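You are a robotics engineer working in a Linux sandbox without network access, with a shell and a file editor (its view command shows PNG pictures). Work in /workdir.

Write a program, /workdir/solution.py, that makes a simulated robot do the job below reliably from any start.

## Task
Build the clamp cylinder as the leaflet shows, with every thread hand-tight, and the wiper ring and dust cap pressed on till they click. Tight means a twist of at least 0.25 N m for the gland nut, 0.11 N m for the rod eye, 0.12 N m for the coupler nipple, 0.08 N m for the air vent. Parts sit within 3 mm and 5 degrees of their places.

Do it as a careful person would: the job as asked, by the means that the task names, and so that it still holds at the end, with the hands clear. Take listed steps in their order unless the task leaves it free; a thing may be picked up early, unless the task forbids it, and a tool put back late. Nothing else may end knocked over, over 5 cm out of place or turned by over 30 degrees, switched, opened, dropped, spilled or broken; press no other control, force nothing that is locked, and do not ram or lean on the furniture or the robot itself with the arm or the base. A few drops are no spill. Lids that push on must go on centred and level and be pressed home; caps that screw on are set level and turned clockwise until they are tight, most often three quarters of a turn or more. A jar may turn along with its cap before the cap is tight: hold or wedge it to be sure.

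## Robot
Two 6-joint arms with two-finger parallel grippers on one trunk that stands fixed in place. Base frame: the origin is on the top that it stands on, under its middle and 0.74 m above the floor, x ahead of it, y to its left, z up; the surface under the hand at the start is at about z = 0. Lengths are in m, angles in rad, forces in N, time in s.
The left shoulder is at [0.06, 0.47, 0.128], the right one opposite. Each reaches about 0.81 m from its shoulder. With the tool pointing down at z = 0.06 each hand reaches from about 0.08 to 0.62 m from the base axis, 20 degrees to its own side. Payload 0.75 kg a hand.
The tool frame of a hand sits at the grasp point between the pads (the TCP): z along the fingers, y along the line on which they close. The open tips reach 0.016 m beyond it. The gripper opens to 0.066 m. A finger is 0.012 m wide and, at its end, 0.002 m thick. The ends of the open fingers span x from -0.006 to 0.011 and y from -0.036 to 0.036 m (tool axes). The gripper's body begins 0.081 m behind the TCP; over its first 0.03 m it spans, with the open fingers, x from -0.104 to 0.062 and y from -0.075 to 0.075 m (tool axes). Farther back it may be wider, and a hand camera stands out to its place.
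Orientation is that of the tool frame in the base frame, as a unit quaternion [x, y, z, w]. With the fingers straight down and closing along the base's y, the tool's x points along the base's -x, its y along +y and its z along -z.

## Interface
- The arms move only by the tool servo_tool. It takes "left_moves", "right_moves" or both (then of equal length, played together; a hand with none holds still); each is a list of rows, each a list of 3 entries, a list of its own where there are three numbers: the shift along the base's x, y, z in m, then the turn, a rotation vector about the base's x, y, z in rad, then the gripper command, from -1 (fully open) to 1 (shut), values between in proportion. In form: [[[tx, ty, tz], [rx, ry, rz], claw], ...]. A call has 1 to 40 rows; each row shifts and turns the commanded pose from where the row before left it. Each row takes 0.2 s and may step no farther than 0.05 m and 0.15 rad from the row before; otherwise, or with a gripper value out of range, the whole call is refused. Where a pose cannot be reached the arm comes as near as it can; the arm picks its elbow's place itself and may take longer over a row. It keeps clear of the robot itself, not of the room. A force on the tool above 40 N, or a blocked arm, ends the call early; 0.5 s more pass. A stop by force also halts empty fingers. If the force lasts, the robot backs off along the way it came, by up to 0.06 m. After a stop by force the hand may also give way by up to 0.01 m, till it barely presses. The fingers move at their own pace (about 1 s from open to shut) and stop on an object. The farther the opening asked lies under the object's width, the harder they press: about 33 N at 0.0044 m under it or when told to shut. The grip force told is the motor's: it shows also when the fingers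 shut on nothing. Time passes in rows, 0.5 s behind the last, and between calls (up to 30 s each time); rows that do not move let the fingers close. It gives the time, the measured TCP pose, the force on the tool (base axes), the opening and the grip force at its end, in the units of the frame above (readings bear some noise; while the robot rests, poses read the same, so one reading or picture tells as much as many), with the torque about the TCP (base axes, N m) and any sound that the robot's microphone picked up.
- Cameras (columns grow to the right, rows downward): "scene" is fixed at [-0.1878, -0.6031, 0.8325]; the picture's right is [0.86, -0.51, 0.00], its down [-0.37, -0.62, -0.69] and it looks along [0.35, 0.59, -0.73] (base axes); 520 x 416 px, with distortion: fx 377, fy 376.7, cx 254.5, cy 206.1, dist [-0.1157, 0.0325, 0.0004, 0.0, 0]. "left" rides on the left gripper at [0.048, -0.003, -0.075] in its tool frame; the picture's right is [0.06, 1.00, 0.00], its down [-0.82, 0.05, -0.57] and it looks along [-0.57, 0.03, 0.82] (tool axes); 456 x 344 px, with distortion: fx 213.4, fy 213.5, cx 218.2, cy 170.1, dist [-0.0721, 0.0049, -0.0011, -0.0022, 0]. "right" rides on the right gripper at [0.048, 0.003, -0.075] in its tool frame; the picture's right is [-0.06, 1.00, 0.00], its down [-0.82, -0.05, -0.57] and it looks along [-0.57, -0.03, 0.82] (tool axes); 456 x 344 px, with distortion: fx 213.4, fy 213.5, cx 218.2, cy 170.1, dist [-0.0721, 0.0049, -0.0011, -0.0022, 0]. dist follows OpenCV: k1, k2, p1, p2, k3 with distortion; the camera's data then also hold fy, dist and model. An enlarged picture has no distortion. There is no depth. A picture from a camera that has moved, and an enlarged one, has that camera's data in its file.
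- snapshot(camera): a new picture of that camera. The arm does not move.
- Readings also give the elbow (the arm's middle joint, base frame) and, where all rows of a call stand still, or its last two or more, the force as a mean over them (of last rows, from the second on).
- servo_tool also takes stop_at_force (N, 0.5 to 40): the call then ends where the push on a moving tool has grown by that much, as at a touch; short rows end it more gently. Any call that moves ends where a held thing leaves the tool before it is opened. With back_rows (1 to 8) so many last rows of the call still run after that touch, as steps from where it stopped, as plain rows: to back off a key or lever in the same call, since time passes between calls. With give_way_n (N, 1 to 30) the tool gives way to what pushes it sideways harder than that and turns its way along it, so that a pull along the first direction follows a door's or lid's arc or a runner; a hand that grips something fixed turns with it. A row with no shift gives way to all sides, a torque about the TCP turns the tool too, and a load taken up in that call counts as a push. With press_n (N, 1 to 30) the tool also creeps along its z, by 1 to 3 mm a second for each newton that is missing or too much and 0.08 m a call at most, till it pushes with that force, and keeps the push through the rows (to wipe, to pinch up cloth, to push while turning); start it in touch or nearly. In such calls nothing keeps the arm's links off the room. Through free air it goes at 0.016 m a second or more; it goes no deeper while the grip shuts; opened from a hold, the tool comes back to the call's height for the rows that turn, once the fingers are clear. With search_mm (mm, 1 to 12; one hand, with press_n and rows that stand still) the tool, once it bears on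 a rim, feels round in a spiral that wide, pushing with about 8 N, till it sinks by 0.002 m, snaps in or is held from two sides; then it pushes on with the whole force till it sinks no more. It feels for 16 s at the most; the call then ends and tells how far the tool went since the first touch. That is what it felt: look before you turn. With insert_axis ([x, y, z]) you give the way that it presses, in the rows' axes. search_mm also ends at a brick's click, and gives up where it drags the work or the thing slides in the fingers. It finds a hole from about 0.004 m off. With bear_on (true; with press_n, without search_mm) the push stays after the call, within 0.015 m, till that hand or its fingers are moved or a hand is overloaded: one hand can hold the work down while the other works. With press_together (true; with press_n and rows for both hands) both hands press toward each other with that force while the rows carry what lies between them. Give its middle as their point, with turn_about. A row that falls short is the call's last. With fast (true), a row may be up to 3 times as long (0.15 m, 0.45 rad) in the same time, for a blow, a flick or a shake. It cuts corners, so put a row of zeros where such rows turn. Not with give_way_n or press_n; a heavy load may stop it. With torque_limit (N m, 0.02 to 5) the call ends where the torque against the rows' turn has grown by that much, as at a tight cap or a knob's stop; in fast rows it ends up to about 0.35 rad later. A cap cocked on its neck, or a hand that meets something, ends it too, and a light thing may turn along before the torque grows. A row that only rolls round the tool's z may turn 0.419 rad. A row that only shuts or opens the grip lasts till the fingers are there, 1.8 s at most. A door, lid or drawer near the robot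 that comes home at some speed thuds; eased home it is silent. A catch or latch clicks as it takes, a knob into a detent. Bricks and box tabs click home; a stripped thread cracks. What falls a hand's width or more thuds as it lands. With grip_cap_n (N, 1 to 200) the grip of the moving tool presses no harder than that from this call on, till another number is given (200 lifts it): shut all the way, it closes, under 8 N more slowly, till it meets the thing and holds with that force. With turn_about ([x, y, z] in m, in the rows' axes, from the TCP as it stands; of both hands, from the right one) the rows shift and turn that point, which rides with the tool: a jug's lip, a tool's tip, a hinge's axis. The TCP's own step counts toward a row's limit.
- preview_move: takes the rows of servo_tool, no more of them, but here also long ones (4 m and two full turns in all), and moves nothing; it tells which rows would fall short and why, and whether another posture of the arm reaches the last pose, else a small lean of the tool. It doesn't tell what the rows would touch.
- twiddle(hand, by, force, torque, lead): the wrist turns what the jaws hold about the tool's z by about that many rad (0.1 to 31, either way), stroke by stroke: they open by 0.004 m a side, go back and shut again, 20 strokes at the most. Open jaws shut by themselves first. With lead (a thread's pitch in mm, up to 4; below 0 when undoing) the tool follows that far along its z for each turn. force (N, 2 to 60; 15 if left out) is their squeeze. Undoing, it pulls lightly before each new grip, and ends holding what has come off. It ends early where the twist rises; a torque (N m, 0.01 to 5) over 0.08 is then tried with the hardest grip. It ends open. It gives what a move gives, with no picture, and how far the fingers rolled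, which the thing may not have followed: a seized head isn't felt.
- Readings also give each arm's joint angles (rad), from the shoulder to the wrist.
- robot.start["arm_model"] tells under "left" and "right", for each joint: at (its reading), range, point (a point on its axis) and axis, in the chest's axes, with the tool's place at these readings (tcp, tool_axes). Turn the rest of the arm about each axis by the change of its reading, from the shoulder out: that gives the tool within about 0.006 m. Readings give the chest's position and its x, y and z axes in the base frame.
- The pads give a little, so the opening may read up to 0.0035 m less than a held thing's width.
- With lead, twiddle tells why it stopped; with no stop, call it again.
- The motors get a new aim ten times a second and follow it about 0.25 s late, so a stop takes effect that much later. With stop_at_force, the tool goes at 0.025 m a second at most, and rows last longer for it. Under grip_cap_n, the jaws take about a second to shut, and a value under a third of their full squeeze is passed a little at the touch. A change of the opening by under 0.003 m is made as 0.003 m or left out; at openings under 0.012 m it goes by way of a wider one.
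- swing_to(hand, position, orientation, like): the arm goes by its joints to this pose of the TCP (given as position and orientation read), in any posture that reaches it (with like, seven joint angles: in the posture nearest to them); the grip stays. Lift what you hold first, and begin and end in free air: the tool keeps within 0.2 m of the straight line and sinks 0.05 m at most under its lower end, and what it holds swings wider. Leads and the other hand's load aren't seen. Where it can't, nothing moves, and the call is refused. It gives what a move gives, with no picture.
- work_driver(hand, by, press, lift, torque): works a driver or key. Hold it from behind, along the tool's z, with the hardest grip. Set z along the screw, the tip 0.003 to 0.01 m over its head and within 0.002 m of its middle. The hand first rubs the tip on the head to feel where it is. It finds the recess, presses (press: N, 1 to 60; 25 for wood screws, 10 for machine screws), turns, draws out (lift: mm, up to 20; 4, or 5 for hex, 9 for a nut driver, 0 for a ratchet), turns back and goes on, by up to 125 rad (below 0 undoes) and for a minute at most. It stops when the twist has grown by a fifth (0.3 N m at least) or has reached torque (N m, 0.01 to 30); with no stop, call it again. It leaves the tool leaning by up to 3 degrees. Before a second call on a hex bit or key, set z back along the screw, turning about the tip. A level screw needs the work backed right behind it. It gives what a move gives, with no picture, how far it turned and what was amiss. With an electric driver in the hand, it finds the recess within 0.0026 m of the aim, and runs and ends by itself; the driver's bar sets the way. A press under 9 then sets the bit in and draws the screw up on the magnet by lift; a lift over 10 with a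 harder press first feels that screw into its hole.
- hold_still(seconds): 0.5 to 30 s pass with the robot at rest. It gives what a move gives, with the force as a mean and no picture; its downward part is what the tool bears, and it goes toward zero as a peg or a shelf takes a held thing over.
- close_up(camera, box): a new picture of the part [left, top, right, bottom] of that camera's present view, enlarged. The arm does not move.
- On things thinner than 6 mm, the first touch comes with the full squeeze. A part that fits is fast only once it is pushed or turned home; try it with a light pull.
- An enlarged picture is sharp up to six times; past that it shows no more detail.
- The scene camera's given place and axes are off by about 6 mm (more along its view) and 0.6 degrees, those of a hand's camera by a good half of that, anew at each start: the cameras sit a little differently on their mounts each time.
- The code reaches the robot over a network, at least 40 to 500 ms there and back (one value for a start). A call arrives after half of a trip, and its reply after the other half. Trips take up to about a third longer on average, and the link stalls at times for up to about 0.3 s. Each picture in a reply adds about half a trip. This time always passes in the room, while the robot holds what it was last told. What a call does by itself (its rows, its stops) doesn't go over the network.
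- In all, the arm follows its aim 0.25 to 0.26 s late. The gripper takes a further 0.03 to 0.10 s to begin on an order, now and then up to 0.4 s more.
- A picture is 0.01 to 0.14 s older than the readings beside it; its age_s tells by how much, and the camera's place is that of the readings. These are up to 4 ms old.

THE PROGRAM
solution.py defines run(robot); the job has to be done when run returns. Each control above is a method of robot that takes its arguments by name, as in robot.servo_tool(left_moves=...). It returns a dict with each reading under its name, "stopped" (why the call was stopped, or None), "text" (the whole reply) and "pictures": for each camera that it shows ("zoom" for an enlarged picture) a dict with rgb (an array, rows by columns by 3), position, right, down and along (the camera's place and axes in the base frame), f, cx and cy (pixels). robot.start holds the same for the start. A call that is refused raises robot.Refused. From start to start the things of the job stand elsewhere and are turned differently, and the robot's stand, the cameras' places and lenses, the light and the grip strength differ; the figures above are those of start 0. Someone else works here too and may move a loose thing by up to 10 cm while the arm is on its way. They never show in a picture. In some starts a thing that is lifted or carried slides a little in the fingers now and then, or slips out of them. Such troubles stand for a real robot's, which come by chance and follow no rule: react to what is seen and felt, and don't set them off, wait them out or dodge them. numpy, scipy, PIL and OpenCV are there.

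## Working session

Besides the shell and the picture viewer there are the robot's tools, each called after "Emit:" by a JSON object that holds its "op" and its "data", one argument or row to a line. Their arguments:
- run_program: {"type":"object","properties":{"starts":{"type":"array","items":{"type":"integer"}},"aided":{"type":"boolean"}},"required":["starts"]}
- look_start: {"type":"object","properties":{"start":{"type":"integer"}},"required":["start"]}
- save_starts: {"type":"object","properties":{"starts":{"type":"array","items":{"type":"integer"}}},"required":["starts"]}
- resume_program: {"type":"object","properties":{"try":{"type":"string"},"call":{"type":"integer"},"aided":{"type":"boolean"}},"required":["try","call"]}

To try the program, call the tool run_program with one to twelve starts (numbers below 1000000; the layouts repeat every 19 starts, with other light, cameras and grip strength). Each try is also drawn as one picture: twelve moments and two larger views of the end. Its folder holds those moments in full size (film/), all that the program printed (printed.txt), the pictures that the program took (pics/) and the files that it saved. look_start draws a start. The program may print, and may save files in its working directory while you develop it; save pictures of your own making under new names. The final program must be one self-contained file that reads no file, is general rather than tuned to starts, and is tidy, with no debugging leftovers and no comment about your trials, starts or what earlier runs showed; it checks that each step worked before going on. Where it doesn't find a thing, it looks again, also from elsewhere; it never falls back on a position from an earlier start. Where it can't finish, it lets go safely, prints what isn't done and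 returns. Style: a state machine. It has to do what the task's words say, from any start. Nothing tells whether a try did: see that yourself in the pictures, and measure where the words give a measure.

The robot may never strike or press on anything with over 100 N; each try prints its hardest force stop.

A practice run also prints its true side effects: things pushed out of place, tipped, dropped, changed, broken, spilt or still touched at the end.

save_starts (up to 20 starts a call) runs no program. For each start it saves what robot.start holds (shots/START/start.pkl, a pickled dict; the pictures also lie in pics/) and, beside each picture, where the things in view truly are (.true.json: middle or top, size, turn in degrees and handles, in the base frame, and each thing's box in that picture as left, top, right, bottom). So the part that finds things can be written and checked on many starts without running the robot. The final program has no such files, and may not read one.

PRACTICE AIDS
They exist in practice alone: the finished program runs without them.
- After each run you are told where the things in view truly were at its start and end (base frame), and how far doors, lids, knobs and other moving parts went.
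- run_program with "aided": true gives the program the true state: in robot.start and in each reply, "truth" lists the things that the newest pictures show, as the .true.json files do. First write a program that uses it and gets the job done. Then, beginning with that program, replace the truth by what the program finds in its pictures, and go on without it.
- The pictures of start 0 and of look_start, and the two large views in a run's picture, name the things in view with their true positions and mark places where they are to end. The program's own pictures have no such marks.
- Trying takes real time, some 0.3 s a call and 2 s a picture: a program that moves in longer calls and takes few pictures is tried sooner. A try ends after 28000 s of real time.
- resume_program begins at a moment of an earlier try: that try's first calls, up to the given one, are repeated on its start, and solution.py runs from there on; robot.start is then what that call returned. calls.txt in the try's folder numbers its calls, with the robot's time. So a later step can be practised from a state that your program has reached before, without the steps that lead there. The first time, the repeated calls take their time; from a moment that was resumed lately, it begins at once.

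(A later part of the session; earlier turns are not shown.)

```bash
cd /workdir && ls && wc -l src/*.py && cat src/40_arm.py src/60_things.py
```

```text
build.py
dev
mont.py
pics
runs
shots
solution.py
src
start0
   97 src/10_maths.py
  155 src/20_solids.py
   77 src/30_shapes.py
  293 src/40_arm.py
  192 src/50_view.py
   63 src/55_calib.py
  145 src/60_things.py
  325 src/65_world.py
  209 src/70_plan.py
  249 src/80_job.py
 1805 total
# ---------------------------------------------------------------- the arms

OPEN = 66 * MM
FAST, SLOW = 35 * MM, 8 * MM    # ways per row


class Trouble(Exception):
    """A step did not work; the state machine decides what follows."""


class Arm:
    """One arm: its kinematics, its calibration and its moves.

    Joint vectors are in the motors' terms, mirrored for the left arm so that
    both arms are alike.  Poses are the true ones as far as calibrated.
    """

    JOINTS = [0, 1, 3, 4, 5, 6]
    AXES = np.array([Z, Y, Y, Z, Y, Z])
    DEAD_BAND = np.array([3.2, 5.5, 5, 0.5, 0.5, 2]) * 1e-3

    def __init__(self, link, side):
        self.link, self.side = link, side
        start = link.last
        model = start["arm_model"][side]
        points = np.array(model["point"])[self.JOINTS] + start["chest position"]
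        axes = np.array(model["axis"])[self.JOINTS]
        angles = np.array(model["at"])[self.JOINTS]
        self.signs = np.where(self.AXES[:, 2] > 0, np.sign(axes[0, 2]), 1)
        self.limits = np.sort(np.array(model["range"])[self.JOINTS].T * self.signs, axis=0)
        self.shoulder = points[1]
        turns = self.turns(angles * self.signs)
        tool = frame(np.add(model["tcp"], start["chest position"]), turns[5])
        self.upper = turns[1].T @ (points[2] - points[1]) * [1, 0, 1]
        self.fore = norm(points[4] - points[2])
        self.flange = frame(Z * norm(tool[:3, 3] - points[4]))
        self.offsets = np.zeros(6)
        self.lens = start["pictures"][side]
        self.given_mount = inverse(tool) @ camera_pose(self.lens)
        self.mount = self.given_mount
        self.slack = np.zeros(6)
        self.claw = -1.0
        self.table_colour = np.array([0.43, -0.18])

    # kinematics

    def turns(self, q):
        return list(itertools.accumulate(map(rot, self.AXES * q[:, None]), np.matmul))

    def chain(self, q):
        """The tool's pose, and a point and the axis of each joint."""
        turns = self.turns(q)
        elbow = self.shoulder + turns[1] @ self.upper
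        wrist = elbow + turns[2][:, 2] * self.fore
        points = np.array([self.shoulder] * 2 + [elbow] + [wrist] * 3)
        axes = np.einsum("ijk,ik->ij", turns, self.AXES)
        return frame(wrist, turns[5]) @ self.flange, points, axes

    def tool_at(self, q):
        return self.chain(q + self.offsets)[0]

    def solve(self, pose, spare=0.06):
        """The joints for a pose, elbow up and wrist bent down, or None."""
        wrist = pose @ inverse(self.flange)
        arm = wrist[:3, 3] - self.shoulder
        upper, span = norm(self.upper), norm(arm)
        bend = (span ** 2 - upper ** 2 - self.fore ** 2) / (2 * upper * self.fore)
        if abs(bend) > 0.985:
            return None
        bend, crook = np.arccos(bend), np.arctan2(self.upper[0], self.upper[2])
        lean = np.arccos(arm[2] / span) - np.arcsin(self.fore * np.sin(bend) / span)
        q = np.array([heading(arm), lean - crook, bend + crook, 0, 0, 0])
        rest = rot(Y * -(q[1] + q[2])) @ rot(Z * -q[0]) @ wrist[:3, :3]
        q[3:] = heading(rest[:2, 2]), np.arccos(rest[2, 2]), np.arctan2(rest[2, 1], -rest[2, 0])
        q = wrap(q - self.offsets)
        inside = (q > self.limits[0] + spare) & (q < self.limits[1] - spare)
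        return q if inside.all() and q[4] > 0.25 else None

    def aloft(self, waist, radius, yaw=0.0, tilt=0.0):
        """A posture with the fingers above all that stands on the table."""
        place = self.shoulder * [1, 1, 0] + [radius * np.cos(waist), radius * np.sin(waist), 0.31]
        return self.solve(frame(place, pointing(waist + yaw, tilt)), 0.15)

    def rising(self, q, height, radius):
        """Postures that lift the hand straight up, leaning it or drawing it in if need be."""
        path, pose = [q], self.tool_at(q)
        while len(path) < 40:
            inward = (self.shoulder - pose[:3, 3]) * [1, 1, 0]
            lift = min(15 * MM, height - pose[2, 3])
            if lift < MM and norm(inward) < radius:
                break
            up, draw = np.r_[Z * lift, 0, 0, 0], np.r_[unit(inward) * 15 * MM, 0, 0, 0]
            lean = np.r_[0, 0, 0, np.cross(Z, unit(inward)) * 0.06]
            for step in ([up, up + lean, up + draw] if lift >= MM else []) + [draw]:
                q = self.solve(nudged(pose, step), 0.03)
                if q is not None and abs(q - path[-1]).max() < 0.5 \
                        and self.bend(q) > min(0.35, self.bend(path[-1]) - 0.001):
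                    break
            else:
                break
            pose = nudged(pose, step)
            path.append(q)
        return path

    def room(self, q, points, obstacles):
        """How much room the links and some points that ride with the tool have, up to 3 cm."""
        tool, joints, _ = self.chain(q + self.offsets)
        crook = self.shoulder + self.turns(q)[1] @ (self.upper * [0.33, 0, 1])
        links = clearance(np.vstack([crook, np.linspace(joints[2], joints[3], 8)]), obstacles, 0.07)
        return min(clearance(carry(tool, points), obstacles), links - 0.04)

    def bend(self, q):
        """How far the elbow is from straight."""
        return q[2] + self.offsets[2] - np.arctan2(self.upper[0], self.upper[2])

    def strain(self, q):
        """How awkward a posture is: about 0 at ease and 1 near the arm's limits."""
        return (2 * max(0, 0.8 - self.bend(q)) + 2 * max(0, 0.7 - q[4]) + 2 * max(0, q[4] - 1.85)
                + 0.15 * abs(q[3]) + 0.08 * abs(q[5]))

    # readings

    def read(self, name):
        return self.link.last[f"{self.side}_{name}"]

    @property
    def q(self):
        """The joint readings, refined by the finer position reading."""
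        q = np.array(self.read("joint angles"))[self.JOINTS] * self.signs
        tool, points, axes = self.chain(q)
        jacobian = np.cross(axes, tool[:3, 3] - points).T
        miss = self.read("position") - tool[:3, 3]
        return q + jacobian.T @ np.linalg.solve(jacobian @ jacobian.T + 0.03 * np.eye(3), miss)

    def q_of(self, picture):
        """The joints at which a picture of the hand's camera was taken."""
        q, goal = self.q, camera_pose(picture) @ inverse(self.given_mount)
        for _ in range(2):
            tool, points, axes = self.chain(q)
            jacobian = np.c_[np.cross(axes, tool[:3, 3] - points), axes].T
            q = q + np.linalg.lstsq(jacobian, difference(goal, tool), rcond=1e-3)[0]
        return q

    @property
    def tool(self):
        return self.tool_at(self.q)

    pose = tool

    @property
    def gap(self):
        return self.read("finger_gap")

    @property
    def twist(self):
        """The torque with which the hand turns a thing clockwise."""
        return self.read("ft_torque")[2]

    def bodies(self, q):
        """The hand and both links as bodies."""
        tool, points, _ = self.chain(q + self.offsets)
        found = [(PALM, tool)] + [(shape, tool @ pose) for shape, pose in fingers(self.gap)]
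        for a, b in (points[1:3], points[2:4]):
            found.append((LINK, frame(a, aligning(Z, b - a))))
        return found

    # moves

    def send(self, rows, **options):
        """Plays rows of shift and turn; tells why the arm stopped, if it did."""
        for first in range(0, len(rows), 40):
            moves = [[list(row[:3]), list(row[3:]), self.claw] for row in rows[first:first + 40]]
            reply = self.link.call("servo_tool", **{f"{self.side}_moves": moves}, **options)
            if reply["stopped"]:
                self.slack = np.zeros(6)
                return reply["stopped"]
        return None

    def command(self, q):
        """The commanded pose that holds the soft joints at q against weight and friction."""
        tool, points, axes = self.chain(q)
        hand, ahead = carry(tool, -0.11 * Z), np.cross(axes[1], Z)
        sag = np.zeros(6)
        sag[1] = (0.030 * (hand - points[1]) + 0.043 * (points[2] - points[1])) @ ahead
        sag[2] = 0.032 * (hand - points[2]) @ ahead
        return self.chain(q - sag + self.slack * self.DEAD_BAND)[0]

    def follow(self, path, **options):
        """Goes through joint vectors."""
        poses = [self.command(path[0])]
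        for before, q in zip(path, path[1:]):
            self.slack = np.where(abs(q - before) > 3e-4, np.sign(q - before), self.slack)
            poses.append(self.command(q))
        stop = self.send([difference(b, a) for a, b in zip(poses, poses[1:])], **options)
        if not stop:
            crept = np.clip(self.slack - (self.q - path[-1]) / self.DEAD_BAND, -1, 1)
            self.slack = np.where(np.ptp(path, axis=0) < 3e-3, crept, self.slack)
        return stop

    def paced(self, corners, pace):
        """A joint path through the corners, in rows that ease in and out."""
        fine = np.vstack([np.linspace(a, b, 1 + int(20 * abs(b - a).max()), endpoint=False)
                          for a, b in zip(corners, corners[1:])] + [corners[-1]])
        poses = [self.chain(q)[0] for q in fine]
        steps = np.array([difference(b, a) for a, b in zip(poses, poses[1:])])
        rows = np.max([norm(steps[:, :3], axis=1) / pace, norm(steps[:, 3:], axis=1) / 0.12,
                       abs(np.diff(fine, axis=0)).max(1) / 0.15], axis=0)
        done = np.r_[0, np.cumsum(rows + 1e-9)]
        count = int(done[-1]) + 1 + 2 * (done[-1] > 1)
        speed = np.minimum(1, np.minimum(np.arange(count) + 1, count - np.arange(count)) / 2)
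        marks = np.r_[0, np.cumsum(speed)] / speed.sum() * done[-1]
        return np.array([np.interp(marks, done, column) for column in fine.T]).T

    def line(self, goal, pace=SLOW, **options):
        """Moves the tool straight to a pose."""
        start = self.tool
        step = difference(goal, start)
        count = int(max(norm(step[:3]) / pace, norm(step[3:]) / 0.1)) + 1
        path = [self.solve(nudged(start, step * (k + 1) / count), 0) for k in range(count)]
        if any(q is None for q in path):
            raise Trouble(f"out of the {self.side} arm's reach")
        return self.follow([self.q] + path, **options)

    def correct(self, goal):
        """One short step to a pose, which leaves alone the joints that are nearly right."""
        q, aim = self.q, self.solve(goal, 0)
        if aim is None:
            raise Trouble(f"out of the {self.side} arm's reach")
        return self.follow(self.paced([q, np.where(abs(aim - q) < 7e-4, q, aim)], 20 * MM))

    def settle(self, goal, aside=0.7 * MM, height=2 * MM, ahead=0.02):
        """Corrects the tool until a point ahead of it is near its goal; tells if it came close."""
        lead, pushed = frame(Z * ahead), np.zeros(3)
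        for _ in range(8):
            miss = difference(goal @ lead, self.tool @ lead)
            if norm(miss[:2]) < aside and abs(miss[2]) < height and norm(miss[3:]) < 0.02:
                return True
            pushed += miss[:3]
            if norm(pushed) > 20 * MM:
                break
            self.correct(goal)
        return norm(difference(goal @ lead, self.tool @ lead)[:3]) < 3 * MM

    def lift(self, height):
        q = self.q
        path = self.rising(q, self.tool[2, 3] + height, 1)
        return self.follow(self.paced(path + path[-1:], SLOW))

    def roll(self, angle, step, sink=0.0, **options):
        """Turns the hand about its axis, clockwise from above, while it sinks."""
        q = self.q
        end = self.solve(raised(self.tool, -sink), -1) if sink else None
        end = np.r_[(q if end is None else end)[:5], q[5] + angle]
        return self.follow(np.linspace(q, end, 2 + int(abs(angle) / step)), **options)

    def press(self, force, **options):
        return self.send(np.zeros((6, 6)), press_n=force, **options)

    def relax(self):
        """Takes the push off the tool, which stays where it is."""
        self.send([np.r_[Z * MM, 0, 0, 0]] * 8, stop_at_force=1)

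    def aim_gap(self, gap):
        """Sets the opening that the fingers take on during the next move."""
        self.claw = float(np.clip(1 - 2 * gap / OPEN, -1, 1))

    def set_gap(self, gap, **options):
        """Moves the fingers.  That shakes the joints, so no pull is left on them first."""
        q = self.q
        pulling, self.slack = self.command(q), np.zeros(6)
        self.aim_gap(gap)
        return self.send([difference(self.command(q), pulling), np.zeros(6)], **options)


class Link:
    """The robot, with its latest readings."""

    def __init__(self, robot):
        self.robot, self.last, self.heard = robot, dict(robot.start), ""

    def call(self, control, **arguments):
        try:
            reply = getattr(self.robot, control)(**arguments)
        except self.robot.Refused as refusal:
            raise Trouble(f"refused: {refusal}") from None
        self.last.update(reply)
        self.heard += str(reply.get("heard") or "")
        return reply


def camera_pose(picture):
    axes = np.transpose([picture["right"], picture["down"], picture["along"]])
    return frame(picture["position"], Rotation.from_matrix(axes).as_matrix())
# ---------------------------------------------------------------- things and their recognition

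class Thing:
    """A thing of the job.  It is at a spot, on a parent (thing or arm), or lost.

    It can rest on the table at each of its tilts, in degrees and the likeliest first.
    """

    def __init__(self, name, tint, tilts=(0,), turned=False):
        self.name, self.tint, self.shape = name, tint, SHAPES[name]
        self.points = skin(self.shape, 4 * MM)
        low, high = self.points.min(0), self.points.max(0)
        self.centre, self.size = (low + high) / 2, high - low
        self.tilts, self.turned = np.radians(tilts), turned
        self.spot = self.parent = self.local = None
        self.last_seen = None

    def __str__(self):
        return self.name

    @property
    def pose(self):
        if self.parent is not None:
            return None if self.parent.pose is None else self.parent.pose @ self.local
        return self.spot.pose if self.spot else None

    @property
    def middle(self):
        return carry(self.pose, self.centre)

    @property
    def body(self):
        return self.shape, self.pose

    def put_at(self, pose):
        self.spot, self.parent = Spot(pose), None

    def put_on(self, parent, local):
        self.spot, self.parent, self.local = None, parent, local

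    def lose(self):
        self.last_seen = self.middle
        self.spot = self.parent = None

    def resting(self, middle, yaw, tilt):
        """Its pose on the table with its middle over a point."""
        rotation = rot(Z * yaw) @ rot(X * tilt)
        position = middle - rotation @ self.centre
        position[2] = -(self.points @ rotation[2]).min() if tilt else 0
        return frame(position, rotation)

    def ways_to_rest(self, middle, tilts):
        for tilt in tilts:
            alike = self.turned and abs(np.sin(tilt)) < 0.1
            for yaw in [0] if alike else np.arange(20) * PI / 10:
                yield self.resting(middle, yaw, tilt)

    def levelled(self, pose):
        """The resting pose nearest to a measured one."""
        tilt = self.tilts[np.argmin(abs(self.tilts - angle_between(pose[:3, 2], Z)))]
        yaw = heading(pose[:3, 2]) + PI / 2 if abs(np.sin(tilt)) > 0.1 else heading(pose[:3, 0])
        return self.resting(carry(pose, self.centre), yaw, tilt)


class Part(Thing):
    """A thing to be mounted, with heights in mm.

    The pads hold it at its waist, and the finger tips reach deeper by depth.
    Its foot goes down over the port, past the rims, to where it enters; from
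    there it falls, is pushed, or is screwed to its seat.
    """

    def __init__(self, name, tint, tilts, waist, depth, width, rims, entry, seat, port=(0, 0),
                 flats=0, squeeze=200, push=0, clicks=False, torque=0, pitch=0):
        super().__init__(name, tint, tilts, turned=not flats)
        self.waist, self.depth, self.width = waist * MM, depth * MM, width * MM
        self.rims, self.entry, self.seat = np.array(rims) * MM, entry * MM, seat * MM
        self.port = np.r_[port[:2], 0] * MM
        self.flats, self.squeeze = flats, squeeze
        self.push, self.clicks, self.torque, self.pitch = push, clicks, torque, pitch * MM


def parts_in_order():
    return [
        Part("air vent", "brass", (90, 0, 180), 14, 2.5, 17, [88], 84, 80.4, VENT_PORT,
             flats=6, torque=0.08, pitch=1),
        Part("coupler nipple", "grey", (90, 0, 180), 15.5, 3, 22, [54], 48, 44, NIPPLE_PORT,
             flats=6, torque=0.12, pitch=1.3),
        Part("dust cap", "red", (0, 180, 90), 12, 5, 23, [84], 70, 65, NIPPLE_PORT, push=30, clicks=True),
        Part("piston rod", "grey", (0, 95), 80, 6, 18, [112], 25, 24.5),
        Part("stop tube", "grey", (0, 90), 15, 6, 26, [183.5, 166], 104, 44.5),
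        Part("return spring", "green", (0, 90), 26, 6, 35.4, [183.5, 112], 95, 44.5, squeeze=15),
        Part("guide bush", "brass", (0, 180, 77), 18, 5, 46, [183.5, 166, 112], 103, 98),
        Part("rod seal", "blue", (0, 90), 4, 2, 30, [183.5, 166], 122, 120, push=10),
        Part("gland nut", "grey", (0, 180, 90), 14, 6, 58, [183.5, 137, 120, 112], 105.5, 99.4,
             torque=0.25, pitch=1.5),
        Part("wiper ring", "grey", (0, 180, 90), 6, 2.5, 35, [183.5, 159], 135, 131.5, push=30, clicks=True),
        Part("rod eye", "grey", (97, 0), 35, 9, 14, [183.5], 174, 167, flats=2, push=24, torque=0.11, pitch=1.25)]


def square(half, steps):
    return grid(*[np.linspace(-half, half, 2 * steps + 1)] * 2)


def match(view, thing, guesses, reach, spread, others):
    """The best fit of a thing near any of the guesses, which may be reach pixels off.

    Its quality runs up to 1 and joins the evidence of colour and edges.
    """
    def slide(pose, half, steps, edges):
        shifts = square(half, steps)
        merit = view.filling(thing.tint, (thing.shape, pose), others, shifts)
        if edges:
            _, pixels, normals = view.outline(thing.shape, pose, others)
            if len(pixels):
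                merit = merit + view.agreement(pixels, normals, shifts, round(half / steps))
        middle = carry(pose, thing.centre)
        moved = view.on_level(view.project(middle) + shifts[merit.argmax()], middle[2])
        return merit.max(), frame(moved - middle) @ pose

    found = sorted((slide(pose, reach, 8, False) for pose in guesses), key=lambda f: -f[0])
    best = None
    for merit, pose in found[:4]:
        if merit < max(0.15, found[0][0] - 0.2):
            break
        scale = view.pixel_size(carry(pose, thing.centre))
        pose = slide(pose, max(reach / 5, 3 * MM / scale), 6, True)[1]
        fit = Fit(view, thing.shape, pose, spread, others, reach=max(2 * MM, thing.size.max() / 25))
        filling = view.filling(thing.tint, (thing.shape, fit.pose), others, np.zeros((1, 2)))[0]
        fit.quality = np.sqrt(max(filling, 0) * max(fit.score, 0))
        if best is None or fit.quality > best.quality:
            best = fit
    return best


def blobs(mask):
    """The pixels of each patch of a mask, the largest first."""
    count, labels = cv2.connectedComponents(mask.astype(np.uint8))
    sizes = np.bincount(labels.ravel())
    return [np.argwhere(labels == i)[:, ::-1]
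            for i in sorted(range(1, count), key=lambda i: -sizes[i]) if sizes[i] > 20]


def grown(mask, pixels):
    return cv2.dilate(mask.astype(np.uint8), np.ones((2 * pixels + 1,) * 2, np.uint8)) > 0
```

```bash
cd /workdir && cat src/80_job.py
```

```text
# ---------------------------------------------------------------- the job

class Job:
    """The state machine.  A state is a method that returns the next state."""

    PATIENCE = 10       # troubles with one part before giving up

    def __init__(self, robot):
        self.world = World(robot)
        self.planner = Planner(self.world)
        self.todo = list(self.world.parts)
        self.arm, self.grasp = self.world.arms[0], None
        self.mounts = self.fast = self.idle = False
        self.troubles = self.strokes = 0

    def run(self, state=None):
        state = state or self.survey
        while state:
            try:
                state = state()
            except Trouble as trouble:
                print(f"{state.__name__}: {trouble}")
                self.troubles += 1
                if state == self.stop:
                    break
                state = self.recover if self.troubles < self.PATIENCE else self.stop
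        print("Not done: " + ", ".join(map(str, self.todo)) if self.todo else "The cylinder is built.")

    @property
    def part(self):
        return self.todo[0]

    @property
    def height(self):
        """How high the foot of the part is above the table."""
        return self.part.pose[2, 3]

    # states

    def survey(self):
        self.world.survey()
        for thing in self.world.lost():
            if thing.pose is None:
                self.world.find(thing)
        return self.choose

    def choose(self):
        """Finds the next part and plans how to take it."""
        if not self.todo:
            return self.stop
        for thing in (self.world.base, self.part):
            if thing.pose is None and not self.world.find(thing):
                raise Trouble(f"the {thing} is nowhere to be seen")
        self.grasp, self.mounts = self.planner.plan(self.part)
        self.arm = self.grasp.arm
        return self.pick

    def pick(self):
        world, arm, part, grasp = self.world, self.arm, self.part, self.grasp
        arm.aim_gap(grasp.gap)
        world.reach(arm, raised(grasp.tool, grasp.rise))
        if not world.measure(arm, part):
            part.lose()
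            raise Trouble(f"the {part} is not where it was")
        moved = difference(part.pose, grasp.pose)
        if norm(moved[:3]) > 8 * MM or abs(moved[5]) > 0.2:
            return self.choose
        self.grasp = grasp = Grasp(arm, part, part.pose, grasp.yaw + moved[5], grasp.lean, grasp.turn)
        self.planner.failed.append(grasp.tool)
        self.grip(grasp)
        self.moved(arm.lift(40 * MM))
        self.look_at_load()
        self.planner.failed.pop()
        return self.insert if self.mounts else self.set_down

    def set_down(self):
        """Puts the part on the table for another grasp, turned if need be."""
        world, planner, arm, part = self.world, self.planner, self.arm, self.part
        _, cell, yaw = planner.stopover(self.grasp, part.local, planner.fitters(part))
        if cell is None:
            raise Trouble(f"no room to set the {part} down")
        world.reach(arm, raised(planner.laying(self.grasp, part.local, cell, yaw), 25 * MM))
        self.look_at_load()
        goal = planner.laying(self.grasp, part.local, cell, yaw)
        self.descend(goal, (12 * MM, 5 * MM))
        arm.settle(raised(goal, 4 * MM), aside=3 * MM)
        for _ in range(5):
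            before = arm.tool
            if before[2, 3] < goal[2, 3] - 0.5 * MM:
                break
            self.moved(arm.line(raised(before, -2 * MM)))
            if arm.tool[2, 3] > before[2, 3] - 0.5 * MM and before[2, 3] < goal[2, 3] + 1.5 * MM:
                break
        part.put_at(part.levelled(part.pose))
        planner.carries += not self.grasp.turn
        arm.set_gap(self.grasp.width + 16 * MM)
        self.moved(arm.lift(Grasp(arm, part, part.pose, yaw, self.grasp.lean - self.grasp.turn).rise))
        if not world.measure(arm, part):
            part.lose()
        return self.choose

    def insert(self):
        """Brings the part over its place and lowers it past the rims on its way."""
        world, planner, arm, part = self.world, self.planner, self.arm, self.part
        self.yaw = planner.mounting(arm, part, part.local)[1]
        world.reach(arm, self.aim(part.rims[0] + 12 * MM))
        self.look_at_load()
        if not world.measure(arm, world.base):
            raise Trouble("the cylinder body is not where it was")
        for rim in part.rims:
            if self.height > rim + 2 * MM:
                self.lower(rim + 4 * MM)
                arm.settle(self.aim(rim + 4 * MM), ahead=part.local[2, 3])
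            if not self.lower(max(rim - 5 * MM, part.entry)) and self.height > rim - 1.5 * MM:
                arm.press(10, search_mm=4)
                arm.relax()
                if self.height > rim - 1.5 * MM:
                    raise Trouble(f"the {part} catches on its way")
        self.lower(part.entry)
        self.fast, self.idle, self.strokes = False, True, 0
        return self.fasten

    def fasten(self):
        return self.screw if self.part.torque else self.press if self.part.push else self.let_go

    def press(self):
        """Pushes the part home, harder and harder until it clicks."""
        arm, part, link = self.arm, self.part, self.world.link
        link.heard = ""
        for force in np.arange(10, part.push + 1, 5):
            arm.press(float(force))
            self.fast = "snap" in link.heard or "click" in link.heard
            if self.fast:
                break
        arm.relax()
        return self.let_go

    def screw(self):
        """One stroke of the hand: brisk while the seat is far, slow near it, and at last by feel."""
        arm, part = self.arm, self.part
        end = arm.q[5] + self.planner.free_roll(arm, arm.q, 1) - 0.1
        near = arm.q[5] + (self.height - part.seat - 0.8 * MM) / part.pitch * 2 * PI
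        pressed = part.push or self.idle
        while arm.q[5] < end - 0.1 and not self.fast:
            brisk = arm.q[5] < near - 0.3
            angle = (min(near, end) if brisk else end) - arm.q[5]
            options = {"press_n": max(3, part.push / (2 if brisk else 1))} if pressed else {}
            sink = 0 if pressed else angle / 2 / PI * part.pitch
            stop = arm.roll(angle, 0.14 if brisk else 0.06, sink, torque_limit=0.08 + part.torque / 2, **options)
            if stop:
                self.fast = self.tighten(options)
        if pressed:
            arm.relax()
        self.idle = False
        return self.let_go

    def tighten(self, options):
        """Turns on in small steps; tells whether the twist rose to well over what is asked."""
        arm, enough = self.arm, 0.14 + 1.7 * self.part.torque
        for _ in range(10):
            twist = arm.twist
            self.moved(arm.roll(0.03, 0.1, **options))
            if min(twist + 0.08, arm.twist) > enough:
                return True
        return False

    def let_go(self):
        arm, part, base = self.arm, self.part, self.world.base
        part.put_on(base, inverse(base.pose) @ part.pose)
        arm.set_gap(part.width + (16 if part.flats else 8) * MM)
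        self.moved(arm.lift(25 * MM))
        self.strokes += 1
        if self.strokes > 20:
            raise Trouble(f"the {part} does not go home")
        return self.regrip if part.torque and not self.fast else self.check

    def regrip(self):
        """Takes the part anew where it sits, with the hand turned back as far as it goes."""
        world, arm, part = self.world, self.arm, self.part
        step = 2 * PI / (part.flats or 60)
        yaw = heading(-arm.tool[:3, 0])
        skew = (heading(part.pose[:3, 0]) - yaw) % step
        back = skew + (self.planner.free_roll(arm, arm.q, -1) - skew) // step * step
        self.moved(arm.roll(-back, 0.4))
        if not world.measure_mounted(arm, part):
            return self.check
        yaw += back
        yaw += (heading(part.pose[:3, 0]) - yaw + step / 2) % step - step / 2
        self.grip(Grasp(arm, part, frame(part.pose[:3, 3], rot(Z * yaw)), yaw))
        return self.fasten

    def check(self):
        part = self.part
        self.world.measure_mounted(self.arm, part)
        self.todo.pop(0)
        self.troubles = self.planner.carries = 0
        return self.choose

    def recover(self):
        return self.stop

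    def stop(self):
        return None

    # what the states share

    def moved(self, stop):
        if stop:
            raise Trouble(stop)

    def descend(self, goal, heights):
        """Lowers the hand in stages to some heights above a pose."""
        for height in heights:
            self.moved(self.arm.line(raised(goal, height)))
            if self.arm.tool[2, 3] > goal[2, 3] + height + 8 * MM:
                raise Trouble("something is in the hand's way")

    def grip(self, grasp):
        arm, part = self.arm, self.part
        above = arm.tool[2, 3] - grasp.tool[2, 3]
        self.descend(grasp.tool, [height for height in (14 * MM, 5 * MM) if height < above])
        if not arm.settle(grasp.tool, aside=1.2 * MM, height=1.2 * MM):
            raise Trouble(f"the hand cannot get at the {part}")
        arm.set_gap(0, grip_cap_n=part.squeeze)
        if abs(arm.gap - grasp.width + 1.5 * MM) > 5 * MM:
            raise Trouble(f"the fingers did not close on the {part}")
        local = inverse(arm.tool) @ part.pose
        part.put_on(arm, frame(-Y * carry(local, Z * part.waist)[1]) @ local)

    def look_at_load(self):
        if not self.world.measure_held(self.arm, self.part):
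            raise Trouble(f"the {self.part} is not in the fingers")

    def aim(self, height):
        return self.planner.over_port(self.part, self.part.local, self.yaw, height)

    def lower(self, height):
        """Lowers the held part in short stages; tells whether it got that far."""
        stalls = 0
        while self.height > height + 1.2 * MM and stalls < 2:
            before = self.height
            way = min(before - height, 14 * MM)
            self.moved(self.arm.line(self.aim(before - way), 4 * MM))
            stalls = stalls + 1 if before - self.height < 0.3 * way else 0
        return stalls < 2


def run(robot):
    Job(robot).run()
```

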